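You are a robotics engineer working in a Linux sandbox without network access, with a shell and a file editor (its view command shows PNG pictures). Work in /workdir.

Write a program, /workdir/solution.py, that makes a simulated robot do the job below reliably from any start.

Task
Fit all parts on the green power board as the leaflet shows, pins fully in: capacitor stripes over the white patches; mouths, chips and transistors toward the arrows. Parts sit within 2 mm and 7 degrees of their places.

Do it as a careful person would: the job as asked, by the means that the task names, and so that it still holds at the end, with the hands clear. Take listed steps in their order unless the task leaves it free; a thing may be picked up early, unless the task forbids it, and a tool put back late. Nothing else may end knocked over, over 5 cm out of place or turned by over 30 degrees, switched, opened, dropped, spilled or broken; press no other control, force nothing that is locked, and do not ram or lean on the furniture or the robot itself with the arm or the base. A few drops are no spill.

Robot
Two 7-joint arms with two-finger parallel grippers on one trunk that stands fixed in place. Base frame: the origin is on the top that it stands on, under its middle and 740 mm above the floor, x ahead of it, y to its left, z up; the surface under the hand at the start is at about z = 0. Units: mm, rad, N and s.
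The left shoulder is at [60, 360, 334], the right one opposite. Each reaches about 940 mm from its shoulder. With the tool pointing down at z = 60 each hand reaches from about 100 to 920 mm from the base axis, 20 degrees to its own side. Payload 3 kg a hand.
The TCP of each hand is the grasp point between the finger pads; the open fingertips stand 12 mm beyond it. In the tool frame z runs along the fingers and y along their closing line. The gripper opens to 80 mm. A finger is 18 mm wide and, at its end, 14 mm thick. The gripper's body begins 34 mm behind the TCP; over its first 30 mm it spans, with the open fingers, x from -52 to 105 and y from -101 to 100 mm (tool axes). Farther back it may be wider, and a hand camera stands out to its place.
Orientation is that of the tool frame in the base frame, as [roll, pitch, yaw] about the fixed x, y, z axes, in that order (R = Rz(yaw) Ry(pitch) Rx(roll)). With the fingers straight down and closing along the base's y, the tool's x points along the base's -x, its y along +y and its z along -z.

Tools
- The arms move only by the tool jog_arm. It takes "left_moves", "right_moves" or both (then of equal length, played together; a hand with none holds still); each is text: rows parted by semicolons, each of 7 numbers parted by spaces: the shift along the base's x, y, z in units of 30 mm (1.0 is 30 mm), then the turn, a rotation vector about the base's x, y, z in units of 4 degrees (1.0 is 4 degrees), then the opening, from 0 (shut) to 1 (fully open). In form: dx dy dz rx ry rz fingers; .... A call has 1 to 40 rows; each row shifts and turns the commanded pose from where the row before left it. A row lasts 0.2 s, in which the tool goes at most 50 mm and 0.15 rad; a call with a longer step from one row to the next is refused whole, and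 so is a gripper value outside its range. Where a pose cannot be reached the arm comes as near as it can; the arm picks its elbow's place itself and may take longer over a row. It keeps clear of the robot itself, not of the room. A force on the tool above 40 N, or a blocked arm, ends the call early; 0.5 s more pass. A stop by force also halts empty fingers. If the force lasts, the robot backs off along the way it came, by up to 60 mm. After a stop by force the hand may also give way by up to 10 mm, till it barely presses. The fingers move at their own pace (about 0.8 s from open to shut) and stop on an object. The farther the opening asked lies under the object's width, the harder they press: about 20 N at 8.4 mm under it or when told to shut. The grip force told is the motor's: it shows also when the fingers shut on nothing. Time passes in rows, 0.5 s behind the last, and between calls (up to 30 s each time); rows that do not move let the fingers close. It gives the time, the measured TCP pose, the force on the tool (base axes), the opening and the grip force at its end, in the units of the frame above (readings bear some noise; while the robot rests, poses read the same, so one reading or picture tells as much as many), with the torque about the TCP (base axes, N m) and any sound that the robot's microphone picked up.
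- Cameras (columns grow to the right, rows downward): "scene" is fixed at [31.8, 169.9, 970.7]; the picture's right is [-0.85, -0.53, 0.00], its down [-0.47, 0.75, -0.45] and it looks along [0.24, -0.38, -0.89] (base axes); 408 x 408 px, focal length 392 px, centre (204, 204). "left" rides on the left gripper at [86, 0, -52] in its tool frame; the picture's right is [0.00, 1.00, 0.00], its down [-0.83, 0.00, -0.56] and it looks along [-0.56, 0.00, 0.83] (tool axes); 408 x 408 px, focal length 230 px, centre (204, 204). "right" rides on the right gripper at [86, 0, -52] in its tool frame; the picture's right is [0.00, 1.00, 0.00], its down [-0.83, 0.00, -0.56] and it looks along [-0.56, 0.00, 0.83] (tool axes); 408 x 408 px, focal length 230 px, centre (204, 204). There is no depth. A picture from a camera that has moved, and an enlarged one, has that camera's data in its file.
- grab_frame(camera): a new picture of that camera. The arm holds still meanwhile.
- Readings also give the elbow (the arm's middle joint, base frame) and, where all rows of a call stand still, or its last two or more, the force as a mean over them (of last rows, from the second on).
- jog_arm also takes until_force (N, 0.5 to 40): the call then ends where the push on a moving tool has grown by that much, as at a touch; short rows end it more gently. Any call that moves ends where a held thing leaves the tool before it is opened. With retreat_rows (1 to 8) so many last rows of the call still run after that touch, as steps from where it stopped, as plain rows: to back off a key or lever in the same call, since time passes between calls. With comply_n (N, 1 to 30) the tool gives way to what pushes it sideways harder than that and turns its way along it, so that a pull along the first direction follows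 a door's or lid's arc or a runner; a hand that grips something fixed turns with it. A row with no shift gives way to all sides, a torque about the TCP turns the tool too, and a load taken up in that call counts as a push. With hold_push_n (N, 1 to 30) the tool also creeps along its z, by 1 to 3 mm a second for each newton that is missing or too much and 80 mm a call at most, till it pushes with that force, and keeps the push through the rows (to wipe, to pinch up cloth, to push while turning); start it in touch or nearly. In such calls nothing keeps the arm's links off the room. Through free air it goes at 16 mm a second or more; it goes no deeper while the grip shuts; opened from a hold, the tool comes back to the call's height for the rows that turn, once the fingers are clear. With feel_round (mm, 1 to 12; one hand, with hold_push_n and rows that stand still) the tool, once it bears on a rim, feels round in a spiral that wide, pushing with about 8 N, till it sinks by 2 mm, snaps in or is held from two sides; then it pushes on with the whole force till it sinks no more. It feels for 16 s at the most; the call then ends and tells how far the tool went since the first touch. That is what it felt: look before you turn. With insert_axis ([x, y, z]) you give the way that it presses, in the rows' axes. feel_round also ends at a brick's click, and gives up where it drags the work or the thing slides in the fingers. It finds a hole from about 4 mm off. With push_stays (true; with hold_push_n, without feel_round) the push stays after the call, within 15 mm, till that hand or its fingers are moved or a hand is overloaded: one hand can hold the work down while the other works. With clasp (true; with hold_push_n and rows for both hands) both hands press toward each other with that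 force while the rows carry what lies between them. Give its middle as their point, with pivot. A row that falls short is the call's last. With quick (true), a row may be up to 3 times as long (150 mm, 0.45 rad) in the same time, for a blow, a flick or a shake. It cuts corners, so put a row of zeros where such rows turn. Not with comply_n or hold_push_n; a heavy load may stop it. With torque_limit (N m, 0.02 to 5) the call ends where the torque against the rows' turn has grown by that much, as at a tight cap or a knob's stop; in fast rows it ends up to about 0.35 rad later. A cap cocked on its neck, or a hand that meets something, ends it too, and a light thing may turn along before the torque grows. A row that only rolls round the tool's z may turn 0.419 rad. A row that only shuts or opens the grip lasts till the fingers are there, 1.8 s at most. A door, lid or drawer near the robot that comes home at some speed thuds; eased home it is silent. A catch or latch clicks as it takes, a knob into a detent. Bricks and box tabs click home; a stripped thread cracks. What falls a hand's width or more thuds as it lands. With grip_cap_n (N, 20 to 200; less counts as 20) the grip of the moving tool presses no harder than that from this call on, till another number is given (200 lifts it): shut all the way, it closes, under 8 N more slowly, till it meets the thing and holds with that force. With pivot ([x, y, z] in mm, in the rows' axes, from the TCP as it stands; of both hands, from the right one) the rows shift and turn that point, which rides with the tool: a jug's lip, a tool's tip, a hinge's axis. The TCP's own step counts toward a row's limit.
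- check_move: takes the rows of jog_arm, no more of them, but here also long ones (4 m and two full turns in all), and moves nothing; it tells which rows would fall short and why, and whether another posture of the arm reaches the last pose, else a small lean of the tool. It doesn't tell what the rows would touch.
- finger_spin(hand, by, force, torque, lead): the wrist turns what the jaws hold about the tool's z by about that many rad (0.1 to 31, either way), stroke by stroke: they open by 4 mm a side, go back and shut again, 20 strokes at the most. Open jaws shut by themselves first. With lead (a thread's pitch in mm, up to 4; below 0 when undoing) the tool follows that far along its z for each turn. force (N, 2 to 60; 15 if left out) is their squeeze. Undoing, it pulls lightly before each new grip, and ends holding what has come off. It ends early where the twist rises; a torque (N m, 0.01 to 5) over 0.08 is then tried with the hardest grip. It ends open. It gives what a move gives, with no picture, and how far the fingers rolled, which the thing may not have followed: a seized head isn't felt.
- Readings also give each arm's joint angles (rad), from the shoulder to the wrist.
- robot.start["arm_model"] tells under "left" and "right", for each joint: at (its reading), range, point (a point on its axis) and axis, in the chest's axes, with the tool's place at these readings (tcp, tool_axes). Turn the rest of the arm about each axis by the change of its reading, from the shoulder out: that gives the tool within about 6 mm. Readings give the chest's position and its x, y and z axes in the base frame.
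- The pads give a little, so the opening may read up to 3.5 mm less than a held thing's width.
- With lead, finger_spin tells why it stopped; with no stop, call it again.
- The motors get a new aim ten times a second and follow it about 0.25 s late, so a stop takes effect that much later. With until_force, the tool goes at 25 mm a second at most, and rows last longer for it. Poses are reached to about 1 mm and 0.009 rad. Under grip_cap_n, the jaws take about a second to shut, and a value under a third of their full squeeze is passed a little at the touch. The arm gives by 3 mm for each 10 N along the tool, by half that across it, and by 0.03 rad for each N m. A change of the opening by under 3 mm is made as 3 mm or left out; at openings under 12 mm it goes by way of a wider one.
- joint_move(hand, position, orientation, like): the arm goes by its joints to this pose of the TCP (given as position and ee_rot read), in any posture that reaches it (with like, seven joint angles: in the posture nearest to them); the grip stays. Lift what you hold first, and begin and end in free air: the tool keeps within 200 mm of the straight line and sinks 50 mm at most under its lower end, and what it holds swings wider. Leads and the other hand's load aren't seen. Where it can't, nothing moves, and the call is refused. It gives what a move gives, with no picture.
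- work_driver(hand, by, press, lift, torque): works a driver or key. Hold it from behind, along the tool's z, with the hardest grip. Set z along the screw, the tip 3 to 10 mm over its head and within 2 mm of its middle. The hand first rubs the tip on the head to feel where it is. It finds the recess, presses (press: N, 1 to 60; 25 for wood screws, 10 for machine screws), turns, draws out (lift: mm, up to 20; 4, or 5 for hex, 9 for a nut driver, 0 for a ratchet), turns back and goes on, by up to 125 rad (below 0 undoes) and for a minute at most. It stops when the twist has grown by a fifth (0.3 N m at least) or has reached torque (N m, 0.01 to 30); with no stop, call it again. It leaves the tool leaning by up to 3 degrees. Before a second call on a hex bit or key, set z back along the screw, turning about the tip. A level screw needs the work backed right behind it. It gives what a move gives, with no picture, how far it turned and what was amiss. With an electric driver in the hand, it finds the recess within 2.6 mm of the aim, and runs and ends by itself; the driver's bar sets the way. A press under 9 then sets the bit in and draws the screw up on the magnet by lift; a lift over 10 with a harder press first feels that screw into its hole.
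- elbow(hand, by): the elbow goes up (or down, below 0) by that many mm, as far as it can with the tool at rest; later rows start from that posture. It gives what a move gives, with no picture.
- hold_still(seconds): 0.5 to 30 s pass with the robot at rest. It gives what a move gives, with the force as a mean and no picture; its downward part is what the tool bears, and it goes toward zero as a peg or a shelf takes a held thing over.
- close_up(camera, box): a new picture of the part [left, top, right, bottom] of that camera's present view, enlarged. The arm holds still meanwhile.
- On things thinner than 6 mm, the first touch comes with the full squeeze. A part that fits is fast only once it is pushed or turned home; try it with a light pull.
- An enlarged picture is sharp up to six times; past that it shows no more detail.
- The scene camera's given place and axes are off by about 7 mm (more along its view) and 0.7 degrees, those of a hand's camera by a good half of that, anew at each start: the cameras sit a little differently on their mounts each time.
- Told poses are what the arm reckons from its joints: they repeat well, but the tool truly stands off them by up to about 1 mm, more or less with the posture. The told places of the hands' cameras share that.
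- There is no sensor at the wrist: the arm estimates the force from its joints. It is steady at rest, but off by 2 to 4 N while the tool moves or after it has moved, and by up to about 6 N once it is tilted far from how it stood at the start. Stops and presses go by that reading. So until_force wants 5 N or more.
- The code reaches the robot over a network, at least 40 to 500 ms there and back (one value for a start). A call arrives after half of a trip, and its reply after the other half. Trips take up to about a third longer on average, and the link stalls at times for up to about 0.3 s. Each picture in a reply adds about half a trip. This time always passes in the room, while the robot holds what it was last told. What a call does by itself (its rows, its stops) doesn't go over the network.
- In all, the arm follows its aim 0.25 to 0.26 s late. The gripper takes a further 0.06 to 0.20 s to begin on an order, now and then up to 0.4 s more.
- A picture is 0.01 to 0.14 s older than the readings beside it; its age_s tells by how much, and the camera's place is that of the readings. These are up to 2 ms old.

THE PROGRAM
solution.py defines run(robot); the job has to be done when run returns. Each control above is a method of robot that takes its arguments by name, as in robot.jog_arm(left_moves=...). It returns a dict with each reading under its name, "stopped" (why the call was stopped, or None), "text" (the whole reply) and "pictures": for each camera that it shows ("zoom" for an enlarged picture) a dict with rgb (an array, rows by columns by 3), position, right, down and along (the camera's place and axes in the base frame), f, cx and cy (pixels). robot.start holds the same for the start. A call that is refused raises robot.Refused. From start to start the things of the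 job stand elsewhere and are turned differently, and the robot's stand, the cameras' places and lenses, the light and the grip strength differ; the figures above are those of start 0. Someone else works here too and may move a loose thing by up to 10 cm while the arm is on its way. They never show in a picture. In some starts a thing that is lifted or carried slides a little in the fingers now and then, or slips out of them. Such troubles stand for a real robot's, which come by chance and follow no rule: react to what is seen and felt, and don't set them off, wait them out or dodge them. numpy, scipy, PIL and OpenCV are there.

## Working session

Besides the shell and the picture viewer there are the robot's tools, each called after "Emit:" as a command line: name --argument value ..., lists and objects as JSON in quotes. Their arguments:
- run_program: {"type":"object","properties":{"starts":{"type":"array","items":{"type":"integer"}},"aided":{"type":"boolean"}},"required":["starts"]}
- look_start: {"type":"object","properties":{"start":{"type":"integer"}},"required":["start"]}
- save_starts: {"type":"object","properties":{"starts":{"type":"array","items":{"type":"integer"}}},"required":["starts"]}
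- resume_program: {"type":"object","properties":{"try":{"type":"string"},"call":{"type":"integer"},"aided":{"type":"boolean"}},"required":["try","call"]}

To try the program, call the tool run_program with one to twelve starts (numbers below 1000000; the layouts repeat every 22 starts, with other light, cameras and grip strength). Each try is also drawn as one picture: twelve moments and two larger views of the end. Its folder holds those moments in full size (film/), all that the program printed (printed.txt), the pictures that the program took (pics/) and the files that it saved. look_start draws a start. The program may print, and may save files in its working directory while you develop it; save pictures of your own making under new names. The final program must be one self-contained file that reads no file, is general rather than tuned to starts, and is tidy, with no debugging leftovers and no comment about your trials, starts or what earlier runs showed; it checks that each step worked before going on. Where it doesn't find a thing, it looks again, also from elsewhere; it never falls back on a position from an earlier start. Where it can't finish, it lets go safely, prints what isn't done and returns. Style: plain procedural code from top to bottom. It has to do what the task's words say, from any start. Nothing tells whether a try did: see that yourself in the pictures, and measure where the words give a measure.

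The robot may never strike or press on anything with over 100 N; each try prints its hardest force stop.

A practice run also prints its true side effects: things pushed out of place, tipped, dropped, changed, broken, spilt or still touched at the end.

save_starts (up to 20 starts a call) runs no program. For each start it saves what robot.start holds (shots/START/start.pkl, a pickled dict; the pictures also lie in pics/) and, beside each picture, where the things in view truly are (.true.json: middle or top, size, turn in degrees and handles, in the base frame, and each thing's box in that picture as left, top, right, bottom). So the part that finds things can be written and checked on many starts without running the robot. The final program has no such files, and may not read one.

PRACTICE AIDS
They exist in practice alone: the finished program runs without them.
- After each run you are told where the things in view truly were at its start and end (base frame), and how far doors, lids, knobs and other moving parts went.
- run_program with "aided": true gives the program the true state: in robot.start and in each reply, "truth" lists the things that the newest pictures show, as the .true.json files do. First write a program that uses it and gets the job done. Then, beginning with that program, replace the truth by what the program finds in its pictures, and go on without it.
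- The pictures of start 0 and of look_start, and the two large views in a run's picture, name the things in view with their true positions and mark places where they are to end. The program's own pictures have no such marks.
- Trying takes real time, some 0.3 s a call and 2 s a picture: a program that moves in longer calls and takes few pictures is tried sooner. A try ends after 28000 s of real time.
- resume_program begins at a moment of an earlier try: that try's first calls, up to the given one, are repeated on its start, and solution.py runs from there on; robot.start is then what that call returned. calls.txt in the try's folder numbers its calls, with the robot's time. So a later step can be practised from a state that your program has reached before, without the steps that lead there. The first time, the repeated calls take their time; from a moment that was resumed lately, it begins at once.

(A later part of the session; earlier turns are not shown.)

View /workdir/v/a.png

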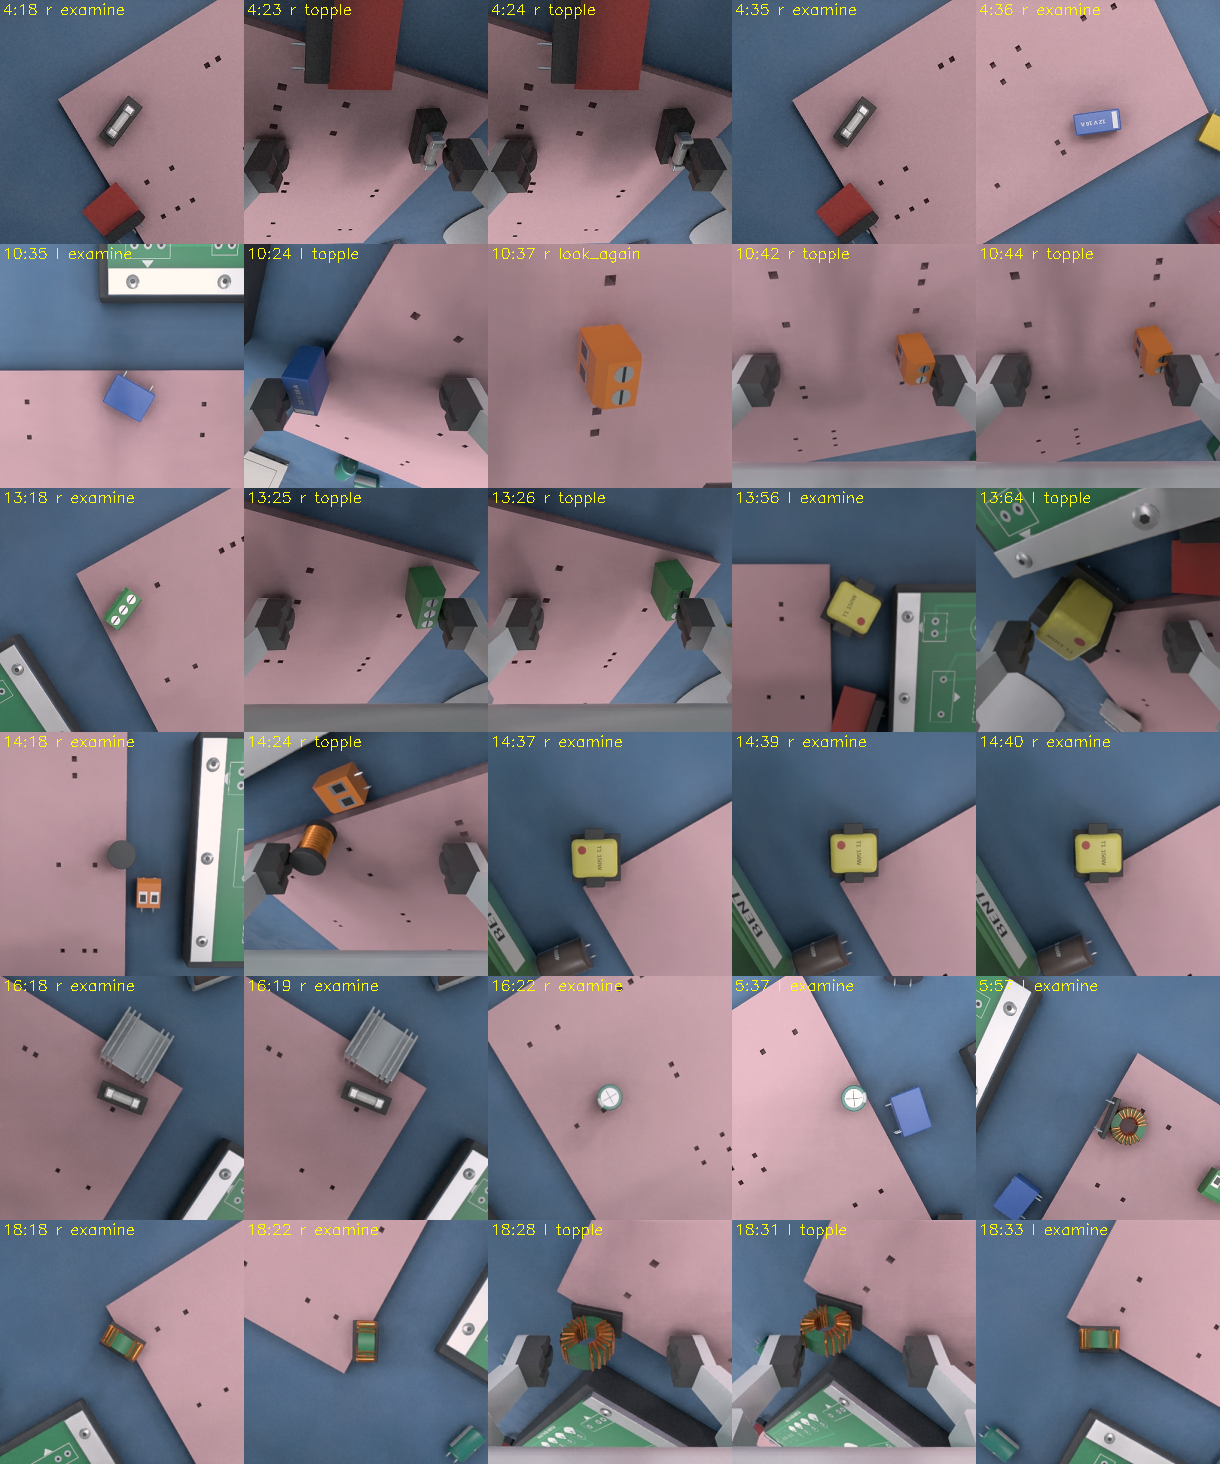

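```bash
cd /workdir; cat src/p1b_models.py | sed -n 1,160p | cut -c1-170
```

```text
# ---------------------------------------------------------------- what the parts look like

# Hue, saturation from and to, width across the hue, brightness from and to.
PAINTS = {
    "mat": (211, 0.30, 0.56, 0.045, 18, 190), "foam": (343, 0.18, 0.42, 0.05, 40, 250),
    "black": (215, -0.10, 0.16, 0.07, 0, 70), "silver": (215, -0.08, 0.26, 0.06, 75, 255),
    "white": (215, -0.08, 0.16, 0.06, 65, 255), "blue": (231, 0.42, 0.85, 0.10, 35, 255),
    "yellow": (45, 0.48, 0.85, 0.09, 50, 255), "tape": (57, 0.48, 0.85, 0.09, 45, 255),
    "orange": (20, 0.52, 0.85, 0.10, 55, 255), "copper": (20, 0.45, 0.85, 0.12, 25, 255),
    "red": (359, 0.55, 0.90, 0.10, 40, 255), "green": (130, 0.40, 0.75, 0.11, 30, 220),
    "teal": (171, 0.42, 0.80, 0.09, 25, 190), "brown": (12, 0.14, 0.45, 0.10, 18, 135),
    "mirror": (215, -0.08, 0.26, 0.06, 75, 255),
}
PAINT_NAMES = list(PAINTS)
MIRROR = PAINT_NAMES.index("mirror")
PAINT_TABLE = np.array(list(PAINTS.values()), np.float32)


def block(paint, x, y, z):
    return paint, np.array(list(itertools.product(x, y, z)), float)


def prism(paint, outline, ends, axes="xyz"):
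    """An outline in the first two of the axes, drawn out along the third."""
    points = np.array([(a, b, c) for a, b in outline for c in ends], float)
    return paint, points[:, [axes.index(axis) for axis in "xyz"]]


def arc(radius, middle=(0, 0), start=0, end=345, step=15):
    turns = np.radians(np.arange(start, end + 1, step))
    return np.c_[np.cos(turns), np.sin(turns)] * radius + middle


def rounded(x, y, radius):
    """The outline of a rectangle with these half sides and round corners."""
    quarter = arc(radius, (x - radius, y - radius), 0, 90, 22.5)
    return np.vstack([quarter * sign for sign in itertools.product((1, -1), repeat=2)])


def terminal(paint, ways):
    side = [(-6.5, 0), (6.5, 0), (6.5, 20), (-3.5, 20), (-6.5, 17)]
    solids = [prism(paint, side, (-4 * ways, 4 * ways), "yzx")]
    for x in np.arange(ways) * 8 - 4 * (ways - 1):
        solids += [block("white", (x - 2.9, x + 2.9), (-6.6, -6.5), (3, 11.2)),
                   block("black", (x - 2, x + 2), (-6.7, -6.6), (4.6, 9.6)),
                   prism("silver", arc(2.6, (x, 1), step=30), (20, 20.1))]
    return solids


def capacitor(paint, radius, height):
    can = np.vstack([prism(paint, arc(radius), (0.6, height - 0.8))[1], prism(paint, arc(radius - 0.7), (0, height))[1]])
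    return [(paint, can), prism("white", arc(radius + 0.15, (0, 0), -120, -60), (3.5, height - 0.4)),
            prism("silver", arc(0.76 * radius), (height, height + 0.1))]


SHAPES = {
    "relay": [block("blue", (-14.5, 14.5), (-6.3, 6.3), (0, 21.5)), block("white", (-12.5, -9.5), (-5, 5), (21.5, 21.6))],
    "film capacitor": [block("yellow", (-13, 13), (-5.5, 5.5), (0, 20))],
    "fuse holder": [block("black", (-16, 16), (-6, 6), (0, 10)), block("silver", (6, 11), (-3.5, 3.5), (10, 17)),
                    block("silver", (-11, -6), (-3.5, 3.5), (10, 17)), prism("white", arc(2.5, (0, 14.5), step=30), (-6, 6), "yzx")],
    "orange terminal": terminal("orange", 2),
    "green terminal": terminal("green", 3),
    "drum inductor": [prism("black", arc(9), (0, 3.3)), prism("copper", arc(7.7), (3.3, 19)), prism("black", arc(9), (19, 22))],
    "small capacitor": capacitor("teal", 8, 25.7),
    "control card": [block("black", (-16, 16), (-4, 4), (0, 8)), block("red", (-19, 19), (-0.8, 0.8), (8, 33))],
    "transformer": [block("black", (-16, 16), (-17, 17), (0, 4)), block("black", (-18, 18), (-6, 6), (4, 27)),
                    prism("tape", rounded(11.3, 14, 3), (4, 31)), prism("red", arc(2.5, (-5, -7.7), step=30), (31, 31.1))],
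    "ring choke": [block("black", (-14, 14), (-9, 9), (0, 3)), prism("green", arc(12.7, (0, 15.7)), (-5.5, 5.5), "xzy"),
                   prism("copper", arc(14, (0, 15.7), -60, 60), (-6.5, 6.5), "xzy"),
                   prism("copper", arc(14, (0, 15.7), 120, 240), (-6.5, 6.5), "xzy")],
    "large capacitor": capacitor("brown", 12.5, 36),
    "heat sink": [block("mirror", (-16, 16), (-1, 1), (0, 36)), block("black", (-5, 5), (-5.5, -1), (6, 22))]
    + [block("mirror", (x - 0.55, x + 0.55), (-6.5, 6.5), (0, 36)) for x in (-16.45, -12.7, -8.85, 8.85, 12.7, 16.45)],
}


def facets(points):
    """The planes (normal, offset) of a convex solid, and the corners that lie on each."""
    planes = np.unique(ConvexHull(points).equations.round(5) + 0.0, axis=0)
    return planes, np.abs(points @ planes[:, :3].T + planes[:, 3]).T < 0.002


def spread(a, b, spacing):
    count = max(1, round(np.linalg.norm(b - a) / spacing))
    return a + (b - a) * (np.arange(count)[:, None] + 0.5) / count


def face_points(corners, normal, spacing):
    """A grid of points that covers a convex face, and the area for which each stands."""
    u = unit(np.cross(normal, np.eye(3)[np.argmin(np.abs(normal))]))
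    axes = np.array([u, np.cross(normal, u)])
    flat = (corners - corners[0]) @ axes.T
    low, high = flat.min(0), flat.max(0)
    grid = np.array(list(itertools.product(*(spread(low[i:i + 1], high[i:i + 1], spacing)[:, 0] for i in (0, 1)))))
    outline = ConvexHull(flat)
    grid = grid[(grid @ outline.equations[:, :2].T + outline.equations[:, 2]).max(1) < 1e-6]
    return corners[0] + grid @ axes, outline.volume / max(len(grid), 1)


def packed(solids):
    """The planes of some solids in one array, and where those of each begin."""
    planes = [facets(points)[0] for points in solids]
    return np.vstack(planes), np.cumsum([0] + [len(p) for p in planes[:-1]])


def depth_inside(pack, points):
    """How deep each point lies in each solid; below 0 outside."""
    planes, starts = pack
    return -np.maximum.reduceat(points @ planes[:, :3].T + planes[:, 3], starts, axis=1)


def first_hit(pack, eye, points):
    """For rays from the eye through the points: the first solid met (or -1), and how far before the point."""
    planes, starts = pack
    rays = points - eye
    slope = (unit(rays) @ planes[:, :3].T).astype(np.float32) + np.float32(1e-7)
    t = -(planes[:, :3] @ eye + planes[:, 3]).astype(np.float32) / slope
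    enter = np.maximum.reduceat(np.where(slope < 0, t, 0), starts, axis=1)
    leave = np.minimum.reduceat(np.where(slope > 0, t, 1e6), starts, axis=1)
    enter[enter >= leave] = 1e6
    nearest = enter.min(1)
    return np.where(nearest < 1e6, enter.argmin(1), -1), np.linalg.norm(rays, axis=1) - nearest


def build_model(kind):
    """Points on the faces, edges and pins of a part, from its solids."""
    solids = [points for _, points in SHAPES[kind]]
    paints = np.array([PAINT_NAMES.index(paint) for paint, _ in SHAPES[kind]])
    pack, skin, edges = packed(solids), [], []
    for paint, points in zip(paints, solids):
        planes, on = facets(points)
        thin = np.ptp(points, axis=0).min() < 0.2
        for plane, corners in zip(planes, on):
            grid, area = face_points(points[corners], plane[:3], 1.0)
            skin += [(*p, *plane[:3], area, paint) for p in grid]
        for i, j in itertools.combinations(range(len(planes)), 2):
            shared = points[on[i] & on[j]]
            if len(shared) >= 2 and np.linalg.norm(shared[-1] - shared[0]) > 0.5:
                along = unit(shared[-1] - shared[0])
                edges += [(*p, *along, *planes[i, :3], *planes[j, :3], thin) for p in spread(shared[0], shared[-1], 1.3)]
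    skin, edges = np.array(skin), np.array(edges)
    skin = skin[depth_inside(pack, skin[:, :3] + 0.03 * skin[:, 3:6]).max(1) < 0]
    edges = edges[depth_inside(pack, edges[:, :3]).max(1) < 0.02]
    tips = np.array([(x, y, -PIN_LENGTH) for x, y in PINS[kind]])
    return dict(solids=solids, paints=paints, pack=pack, skin=skin, edges=edges, tips=tips,
                corners=np.vstack(solids + [tips]), middle=np.array([0, 0, skin[:, 2].max() / 2]),
                pins=np.vstack([tips + [0, 0, up] for up in (1.0, 1.7, 2.4, 3.1, 3.8)]))


MODELS = {kind: build_model(kind) for kind in SHAPES}
CARRIER = packed([block("black", (-139, 139), (-74, 74), (0, BOARD_TOP - 0.5))[1]])

# Of these paints a part shows at least so many square mm, however it lies.
MARKS = {
    "relay": [("blue", 90)], "film capacitor": [("yellow", 120)], "fuse holder": [("black", 100)],
    "orange terminal": [("orange", 60)], "green terminal": [("green", 90)], "drum inductor": [("copper", 60), ("black", 150)],
    "small capacitor": [("teal", 40)], "control card": [("red", 80)], "transformer": [("tape", 150)],
    "ring choke": [("copper", 30)], "large capacitor": [("brown", 90)], "heat sink": [("silver", 200)],
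}
```

```bash
cd /workdir; cat src/p3_world.py
```

```text
# ---------------------------------------------------------------- keeping clear of things

def box_skin(box, spacing):
    """Points on the faces of a box."""
    axes = [np.linspace(box[i], box[i + 1], int(np.ceil((box[i + 1] - box[i]) / spacing)) + 1) for i in (0, 2, 4)]
    points = np.stack(np.meshgrid(*axes, indexing="ij"), -1).reshape(-1, 3)
    return points[((points == box[0::2]) | (points == box[1::2])).any(1)]


FINGER_SKIN = np.vstack([box_skin(b, 4.6) for b in FINGER])
PALM_SKIN = np.vstack([box_skin(np.add(b, [-2, 2, -2, 2, -1, 1]), 12) for b in PALM])
BALL = unit(np.array([p for p in itertools.product((-1, 0, 1), repeat=3) if any(p)], float))


def finger_skin(opening):
    one = FINGER_SKIN + [0, opening / 2, 0]
    return np.vstack([one, one * [1, -1, 1]])


def finger_boxes(least, most):
    """The boxes that both fingers sweep between two openings."""
    one = np.array(FINGER) + [0, 0, least / 2, most / 2, 0, 0]
    return np.vstack([one, one[:, [0, 1, 3, 2, 4, 5]] * [1, 1, -1, -1, 1, 1]])


def place_pose(number):
    _, x, y, degrees = PLACES[number]
    return shift(x, y, BOARD_TOP) @ turn("z", degrees)


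def map_cells(points):
    cells = np.rint(carry(inverse(S["board"]), points)[..., :2] - MAP_CORNER).astype(int)
    return np.clip(cells[..., 0], 0, MAP_SIZE[0] - 1), np.clip(cells[..., 1], 0, MAP_SIZE[1] - 1)


def map_furniture():
    """Heights of the bench and of what stands fixed on it, on a 1 mm grid."""
    H = np.zeros(MAP_SIZE, np.float32)
    x0, y0 = MAP_CORNER
    for left, right in LEAFLETS:
        H[left - x0:right - x0, 245 - y0:] = np.minimum(1.75 * np.arange(MAP_SIZE[1] - 245 + y0), 265) + 2
    for left, right, near, far, height in FURNITURE:
        H[left - x0:right - x0 + 1, near - y0:far - y0 + 1] = height
    feet = [(*MAST, 2000)] + [(*S["arms"][hand]["point"][0, :2], 75, 140) for hand in HANDS]
    for x, y, radius, height in feet:
        i, j = map_cells([x, y, 0])
        cv2.circle(H, (int(j), int(i)), radius, height, -1)
    S["furniture"] = H
    S["foam"] = np.zeros(MAP_SIZE, np.uint8)
    S["clutter"] = (H == 0).astype(np.uint8) * TALLEST  # what hasn't been seen bare counts as covered


def grown(H, radius):
    size = 2 * radius + 1
    shape = cv2.MORPH_ELLIPSE if radius < 10 else cv2.MORPH_RECT
    return cv2.dilate(H, cv2.getStructuringElement(shape, (size, size)))


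def draw_part(H, kind, pose):
    for solid in MODELS[kind]["solids"]:
        corners = carry(pose, solid)
        i, j = map_cells(corners)
        i0, j0 = i.min(), j.min()
        patch = H[i0:i.max() + 1, j0:j.max() + 1]
        outline = cv2.convexHull(np.c_[j - j0, i - i0].astype(np.int32))
        np.maximum(patch, cv2.fillConvexPoly(np.zeros_like(patch), outline, float(corners[:, 2].max())), out=patch)


def map_heights():
    """Brings the height maps up to date: as they are, and grown by some safety margins."""
    known = np.zeros(MAP_SIZE, np.float32)
    for fit in S["seen"]:
        draw_part(known, fit["kind"], shift(0, 0, 4) @ fit["pose"])
    known, ground = grown(known, 10), FOAM_TOP * S["foam"]
    H = np.maximum(S["furniture"], np.where((S["clutter"] == TALLEST) & (known > 0), known, ground + S["clutter"]))
    for number in S["fitted"]:
        draw_part(H, PLACES[number][0], S["board"] @ place_pose(number))
    S["heights"] = {radius: grown(H, radius) for radius in (0, 1, 3, 6, 20)}


def headroom(points, margin):
    """How far the lowest of these points is over whatever lies within the margin around it."""
    return (points[:, 2] - S["heights"][margin][map_cells(points)]).min()


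def arm_balls(hand, q):
    """The arm as a chain of balls, in the order of ARM_RADII."""
    T, points, axes = forward(hand, q)
    shoulder, elbow, wrist = points[1], points[3], points[5]
    return np.array([shoulder - [0, 0, 250], shoulder - [0, 0, 165], shoulder - [0, 0, 80],
                     shoulder - 70 * axes[1], shoulder + 70 * axes[1], *np.linspace(shoulder, points[2], 4)[:3],
                     elbow - 55 * axes[3], elbow + 55 * axes[3], *np.linspace(elbow, wrist, 5)[1:4],
                     wrist - 45 * axes[5], wrist + 45 * axes[5],
                     *carry(T, [(0, 0, -215), (0, 0, -140), (0, -65, -70), (0, 0, -70), (0, 65, -70), (90, 0, -65), (0, 0, -15)])])


def ball_gaps(one, two):
    return np.linalg.norm(one[:, None] - two, axis=2) - ARM_RADII[:, None] - ARM_RADII


def arm_room(hand, q, other=None):
    """The arm's least distance from its own foot and, at the given joint angles, the other arm; -1 if it meets the room."""
    middles = arm_balls(hand, q)
    if "heights" in S and headroom((middles[8:17, None] + ARM_RADII[8:17, None, None] * BALL).reshape(-1, 3), 6) < 5:
        return -1
    room = ball_gaps(middles, middles)[13:, :6].min()
    return room if other is None else min(room, ball_gaps(middles, arm_balls(OTHER[hand], other)).min())


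def hand_is_clear(hand, T, margin):
    """Whether the hand, with room for a part if it holds one, keeps this margin."""
    if "heights" not in S:
        return T[2, 3] > 230
    skin = [PALM_SKIN[::2], finger_skin(S["opening"][hand])[::5]]
    if S["held"][hand]:
        skin.append(BALL * 26 + [0, 0, 14])
    return headroom(carry(T, np.vstack(skin)), margin) > margin


def strain(hand, q):
    """A cost for a posture: 0 where the arm is at ease."""
    ends = S["arms"][hand]["range"]
    room = np.minimum(q - ends[:, 0], ends[:, 1] - q)
    return 4 * np.maximum(0.3 - room, 0).sum() + 2 * max(1.3 - q[3], 0) + 2 * max(abs(q[2]) - 0.3, 0)


def effort(hand, poses, other=TUCKED):
    """What the worst of these poses costs the arm, or None if it does not get to all of them."""
    q, worst = None, 0
    for T in poses:
        q, last = posture(hand, T, q), q
        if q is None or last is not None and np.abs(q - last).max() > 1:
            return None
        room = arm_room(hand, q, other)
        if room < ARM_MARGIN:
            return None
        worst = max(worst, strain(hand, q) + max(45 - room, 0) / 20)
    return worst


# ---------------------------------------------------------------- getting about

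def back(T, distance):
    return T @ shift(0, 0, -distance)


def line(A, B, spacing=15):
    """Poses on the straight way from A to B."""
    d = difference(A, B)
    n = int(max(np.linalg.norm(d[:3]), 150 * np.linalg.norm(d[3:])) / spacing) + 1
    return [placed(twist(d[3:] * k) @ A, A[:3, 3] + d[:3] * k) for k in np.arange(1, n + 1) / n]


def swing_is_clear(hand, start, end):
    """Whether the arm can go straight from one set of joint angles to the other."""
    way = np.linspace(start, end, int(np.abs((end - start) * [1, 1, 1, 1, 0.7, 0.7, 0.5]).max() / 0.05) + 2)
    other = joints(OTHER[hand])
    least = min(30, arm_room(hand, start, other) - 3, arm_room(hand, end, other) - 3)
    return (all(hand_is_clear(hand, forward(hand, q)[0], 20) for q in way)
            and all(arm_room(hand, q, other) > least for q in way[1::2]))


def route(hand, start, end):
    """Postures through which the arm can swing from one to the other, or None."""
    if swing_is_clear(hand, start, end):
        return [end]
    chance = np.random.default_rng(0)
    for attempt in range(100):
        via = start + (end - start) * (0.5 + (chance.random(7) - 0.5) * min(attempt / 10, 1))
        via[1:6] += (TUCKED - via)[1:6] * chance.random() * min(0.15 + attempt / 20, 1)
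        if swing_is_clear(hand, via, end) and swing_is_clear(hand, start, via):
            return [via, end]
    return None


def swing(hand, end):
    """Moves the joints to these angles, in hops in which the tool goes nearly straight."""
    start = joints(hand)
    for count in range(1, 6):
        way = np.linspace(start, end, 2 * count + 1)
        spots = np.array([forward(hand, q)[0][:3, 3] for q in way])
        bulge = np.linalg.norm(spots[1::2] - (spots[:-1:2] + spots[2::2]) / 2, axis=1).max()
        if bulge < 140 and np.abs(end - start).max() < 2.6 * count:
            break
    for last, q in zip(way[::2], way[2::2]):
        T = forward(hand, q)[0]
        try:
            reply = command("joint_move", hand=hand, position=T[:3, 3].tolist(), like=q.tolist(),
                            orientation=Rotation.from_matrix(T[:3, :3]).as_euler("xyz").tolist())
            arrived = not reply["stopped"] and apart(tool(hand), T)[0] < 5
            S["aim"][hand] = T if arrived else tool(hand)
        except S["robot"].Refused:
            steps = np.linspace(last, q, int(np.abs(q - last).max() / 0.08) + 2)[1:]
            arrived = follow(hand, [forward(hand, between)[0] for between in steps])
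        if not arrived:
            return False
    return True


def gateways(hand, T, q):
    """Poses over or behind this one that are well in free air, with their postures, the nearest first."""
    found = []
    for distance in (0, 30, 60, 100, 150, 220):
        for gate in (shift(0, 0, distance) @ T, back(T, distance))[:2 if T[2, 2] < -0.5 else 1]:
            angles = posture(hand, gate, q) if distance else q
            if angles is not None and np.abs(angles - q).max() < 1 and hand_is_clear(hand, shift(0, 0, -15) @ gate, 20):
                if not distance or arm_room(hand, angles, joints(OTHER[hand])) > ARM_MARGIN:
                    found.append((gate, angles))
                    break
    return found


def travel(hand, T, goal=None):
    """Takes the hand through free air to a pose; tells whether it got there."""
    goal = posture(hand, T) if goal is None else goal
    if goal is None or arm_room(hand, goal, joints(OTHER[hand])) < ARM_MARGIN:
        return False
    if np.abs(goal - joints(hand)).max() < 0.5 and all(hand_is_clear(hand, P, 6) for P in line(S["aim"][hand], T)):
        if follow(hand, [T]):
            return True
    exits, entries = gateways(hand, S["aim"][hand], joints(hand)), gateways(hand, T, goal)
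    for rank in (0, 2) if exits and entries else ():
        (way_out, first), (way_in, last) = exits[min(rank, len(exits) - 1)], entries[min(rank, len(entries) - 1)]
        way = route(hand, first, last)
        if way:
            if apart(way_out, S["aim"][hand])[0] > 1:
                follow(hand, [way_out], step=30)
            if np.abs(joints(hand) - first).max() > 0.15:
                way = route(hand, joints(hand), last) or way
            return all(swing(hand, q) for q in way) and (apart(way_in, T)[0] < 1 or follow(hand, [T], step=30))
    return False


def park(hand):
    """Folds the arm over its own shoulder, out of the other one's way."""
    T = forward(hand, TUCKED)[0]
    if apart(S["aim"][hand], T)[0] < 1 or travel(hand, T, TUCKED):
        return True
    follow(hand, [shift(0, 0, 60) @ S["aim"][hand]], step=15, until_force=20)
    return travel(hand, T, TUCKED)


def work_with(hand):
    if not park(OTHER[hand]) and park(hand):
        park(OTHER[hand])
    S["working"] = hand
```

```bash
cd /workdir; cat src/p6_survey.py; sed -n 60,113p src/p2_arm.py
```

```text
# ---------------------------------------------------------------- looking for the loose parts

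SURVEY = [(-390, -160), (-390, 150), (-130, 150), (-130, -160), (130, -160), (130, 150), (390, 150), (390, -160)]
FARTHER = [(-620, -160), (-620, 150), (-280, 300), (0, 0), (280, 300), (500, 0), (280, -330), (0, -300), (-280, -330)]
FROM_ABOVE = [(400, 90), (400, 70), (330, 60)]  # distances and elevations of the camera
FROM_ASIDE = [(340, 65), (340, 55), (300, 90)]
FROM_NEAR = [(230, 90), (230, 75), (320, 90), (320, 70), (230, 60), (400, 60)]


def pixel_grid(view):
    return np.stack(np.meshgrid(*[np.arange(len(view["rgb"]))] * 2), -1)


def open_bench(view):
    """The pixels of a picture in which neither furniture nor the hand's own fingers hide the bench."""
    pixels, fingers = pixel_grid(view), np.zeros(view["bare"].shape, np.uint8)
    for side in (1, -1):
        boxes = [(-13, 13, -3, 21, -15, 15), (-16, 16, 5, 55, -40, -15)]
        corners = np.vstack([block("black", b[0:2], b[2:4], b[4:6])[1] for b in boxes]) + [0, view["gap"] / 2, 0]
        outline = np.rint(project(view, carry(view["tool"], corners * [1, side, 1]))).astype(np.int32)
        cv2.fillConvexPoly(fingers, cv2.convexHull(outline), 1)
    hidden = [S["furniture"][map_cells(on_level(view, pixels, z))] > z for z in (10, 20, 45, 75, 100, 128, 180)]
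    return ~np.any(hidden, axis=0) & (fingers == 0)


def things_in(view):
    """The pixels that show neither mat nor foam, without specks, seams and the holes in the foam."""
    scale = view["f"] / view["camera"][2, 3]
    mask = cv2.morphologyEx((view["bare"] < 0.3).astype(np.uint8), cv2.MORPH_CLOSE, disc(0.7 * scale))
    return cv2.morphologyEx(mask, cv2.MORPH_OPEN, disc(2.8 * scale))


def silhouette(fit, view, margin):
    """The pixels of a fitted part, and those within a margin of it."""
    outline = np.rint(project(view, carry(fit["pose"], MODELS[fit["kind"]]["corners"]))).astype(np.int32)
    own = cv2.fillConvexPoly(np.zeros(view["bare"].shape, np.uint8), cv2.convexHull(outline), 1)
    return cv2.dilate(own, disc(margin * view["f"] / view["camera"][2, 3])) > 0


def surroundings(fit, view):
    """The shares of bare bench, and of the part's own colour, just round a fit."""
    around = silhouette(fit, view, 4) & ~silhouette(fit, view, 2)
    if not around.any():
        return 0, 1
    bare = view["bare"][around]
    return bare.mean(), (likeness(view["rgb"][around], MARKS[fit["kind"]][0][0]) * (1 - bare)).mean()


def stands_out(fit, view):
    """Whether a fit is a thing of its own, and not just a corner of something bigger of its colour."""
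    return surroundings(fit, view)[1] < 0.4


def note_bench(view, without=None):
    """Enters in the maps where a picture shows foam and loose things, leaving out the part of one fit."""
    things, usable = things_in(view), open_bench(view).astype(np.uint8)
    i, j = map_cells(on_level(view, [(0, 0), (0, 407), (407, 0), (407, 407)], 0))
    i, j = np.meshgrid(np.arange(i.min(), i.max() + 1), np.arange(j.min(), j.max() + 1), indexing="ij")
    cells = np.stack([i + MAP_CORNER[0], j + MAP_CORNER[1], np.full_like(i, FOAM_TOP)], -1)
    pixels = project(view, carry(S["board"], cells))
    seen = sample(usable, pixels, cv2.BORDER_CONSTANT) > 0
    known = seen & (sample(view["pads"] | (1 - things), pixels) > 0)
    S["foam"][i[known], j[known]] = sample(view["pads"], pixels)[known]
    if without:
        things[silhouette(without, view, 3)] = 0
    S["clutter"][i[seen], j[seen]] = TALLEST * sample(things, pixels)[seen]
    underside = carry(without["pose"], MODELS[without["kind"]]["corners"])[:, 2].min() if without else 0
    if underside > FOAM_TOP + 3:  # what the part lies on is no higher than that
        near = np.linalg.norm((carry(S["board"], cells) - middle_of(without))[..., :2], axis=2) < 40
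        S["clutter"][i[near], j[near]] = np.minimum(S["clutter"][i[near], j[near]], int(underside))


def rough_fit(kind, view, spot, reach):
    tries = [refine(kind, set_down(kind, T, view["camera"][:3, 3]), [view], (3, 2), trust=ON_BENCH)
             for _, T in match_templates(kind, view, spot, reach, RESTING)[:2]]
    return max(tries, key=lambda f: f["score"])


def spot_parts(view, kinds):
    """Rough fits of all parts of these kinds that a picture from far above may show."""
    scale = view["f"] / view["camera"][2, 3]
    things = things_in(view)
    things[cv2.dilate(cv2.morphologyEx(things, cv2.MORPH_OPEN, disc(24 * scale)), disc(scale)) > 0] = 0
    things *= open_bench(view)
    density = cv2.GaussianBlur(things.astype(np.float32), (0, 0), 5 * scale)
    peaks = np.argwhere((density > 0.45) & (density == cv2.dilate(density, disc(12 * scale))))[:, ::-1]
    areas = {paint: cv2.boxFilter(likeness(view["rgb"], paint) * things, -1, (int(40 * scale),) * 2) * 1600 for paint in PAINTS}
    fits, done = [], []
    for pixel in peaks:
        spot = on_level(view, pixel, 12)
        if all(np.linalg.norm(spot - other) > 10 for other in done):
            done.append(spot)
            fits += [rough_fit(kind, view, spot, 14) for kind in kinds
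                     if any(areas[paint][pixel[1], pixel[0]] > least for paint, least in MARKS[kind])]
    return [f for f in fits if f["colours"] > 0.1 and stands_out(f, view)]


def middle_of(fit):
    return carry(fit["pose"], MODELS[fit["kind"]]["middle"])


def lies_near(fit, spot, distance):
    return np.linalg.norm((middle_of(fit) - spot)[:2]) < distance


def is_loose(fit):
    """Whether a fit is not just one of the parts that are in the board already."""
    return not any(lies_near(fit, (S["board"] @ place_pose(n))[:3, 3], 11) for n in S["fitted"])


def quality(fit):
    return fit["colours"] + 2 * fit["edges"]


def sort_out(fits):
    """The fits, the best first, with a mark on those whose place a better one explains."""
    kept = []
    for fit in sorted(fits, key=lambda f: -f["score"]):
        near = [other for other in kept if lies_near(other, middle_of(fit), 14)]
        if all(other["kind"] != fit["kind"] for other in near):
            kept.append(dict(fit, rival=bool(near)))
    return sorted(kept, key=lambda f: f["rival"] - quality(f))


def convincing(fit):
    return fit["colours"] > 0.05 and fit["edges"] > 0.25


def scan(target, kinds, stands):
    """Looks over a stretch of the bench and notes the parts of these kinds that lie there."""
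    view = look(target * [1, 1, 0], 190, stands)
    if view:
        note_bench(view)
        S["seen"] = sort_out(S["seen"] + spot_parts(view, kinds))
        map_heights()


def scan_board(kind):
    """Looks for a part that has fallen on the board."""
    view = look(S["board"][:3, 3], 150, FROM_ASIDE[::-1])
    spots = carry(S["board"], [(x, y, BOARD_TOP + 8) for x in range(-120, 121, 30) for y in range(-60, 61, 30)])
    fits = [rough_fit(kind, view, spot, 18) for spot in spots] if view else []
    S["seen"] = sort_out(S["seen"] + sort_out([f for f in fits if is_loose(f) and convincing(f)])[:2])


def survey(kinds, spots, stands):
    for x, y in spots:
        scan(carry(S["board"], [x, y, 0]), kinds, stands)


def examine(candidate):
    """A close look at a part that was seen from afar: its likeliest fits and the picture, or None if it is not there."""
    kind, spot = candidate["kind"], middle_of(candidate)
    S["seen"] = [fit for fit in S["seen"] if fit is not candidate]
    view = look(spot, 80, FROM_NEAR)
    for reach in (16, 60) if view else ():
        fits = recognise(kind, view, spot, reach)
        if not (convincing(fits[0]) and quality(fits[0]) > 0.9 and is_loose(fits[0]) and stands_out(fits[0], view)):
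            continue
        there = middle_of(fits[0])
        rivals = [recognise(other, view, there, 14)[0]
                  for other in {f["kind"] for f in S["seen"] if lies_near(f, there, 14)} - {kind}]
        if all(rival["score"] < fits[0]["score"] or not lies_near(rival, there, 12) for rival in rivals):
            aside = surroundings(fits[0], view)[0] < 0.4 and look(there, 60, [(200, 55), (260, 55), (260, 45)])
            if aside:
                fits[0] = best_height(fits[0], [view, dict(aside, slack=np.eye(3))])
            S["seen"] = [f for f in S["seen"] if not lies_near(f, there, 12)]
            note_bench(view, fits[0])
            map_heights()
            return fits, view
    return None


def locate(kind):
    """Finds a loose part of this kind, looking farther and farther afield."""
    lost = S.pop("lost at", [])
    if lost:
        for spot in np.linspace(*lost, 1 + int(np.linalg.norm((lost[0] - lost[1])[:2]) / 150)):
            scan(spot, [kind], FROM_ASIDE[::-1])
        scan_board(kind)
    for stage in range(7):
        missed = []
        while candidate := next((fit for fit in S["seen"] if fit["kind"] == kind), None):
            if found := examine(candidate):
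                return found
            missed.append(middle_of(candidate))
        if stage == 0 and missed:
            scan(missed[0], [kind], FROM_ASIDE[::-1])
        elif stage == 2:
            scan_board(kind)
        elif 0 < stage < 6:
            survey([kind], FARTHER if stage in (3, 5) else SURVEY, FROM_ABOVE if stage < 4 else FROM_ASIDE)
    return None
    before = {hand: tool(hand)[:3, 3] for hand in HANDS}
    reply = getattr(S["robot"], name)(**arguments)
    if "left_position" in reply:
        S["reading"] = reply
        for hand in HANDS:
            if S["held"][hand] and gap(hand) < 0.6:
                S["held"][hand], S["lost at"] = None, [tool(hand)[:3, 3], before[hand]]
    return reply


def tool(hand):
    T = shift(*S["reading"][hand + "_position"])
    T[:3, :3] = Rotation.from_euler("xyz", S["reading"][hand + "_ee_rot"]).as_matrix()
    return T


def joints(hand):
    return np.array(S["reading"][hand + "_joint angles"])


def gap(hand):
    return S["reading"][hand + "_finger_gap"]


def row(move, opening):
    """A row of jog_arm for a shift and rotation vector."""
    return " ".join("%.5f" % x for x in (*move[:3] / 30, *np.degrees(move[3:]) / 4, opening / 80))


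def rows_through(hand, poses, step):
    """Rows of jog_arm that lead from the commanded pose through these poses."""
    rows, last = [], S["aim"][hand]
    for T in poses:
        d = difference(last, T)
        n = int(np.ceil(max(np.linalg.norm(d[:3]) / step, np.linalg.norm(d[3:]) / 0.14, 1e-6)))
        rows += [row(d / n, S["opening"][hand])] * n
        last = T
    return rows


def follow(hand, poses, step=42.0, **options):
    """Moves through the poses; tells whether the hand got to the last without a stop."""
    rows = rows_through(hand, poses, step)
    for i in range(0, len(rows), 40):
        reply = command("jog_arm", **{hand + "_moves": ";".join(rows[i:i + 40])}, **options)
        if reply["stopped"]:
            S["aim"][hand] = tool(hand)
            return False
    S["aim"][hand] = poses[-1]
    distance, turned = apart(tool(hand), poses[-1])
    if distance > 5 or turned > 2:
        S["aim"][hand] = tool(hand)
        return False
    return True
```

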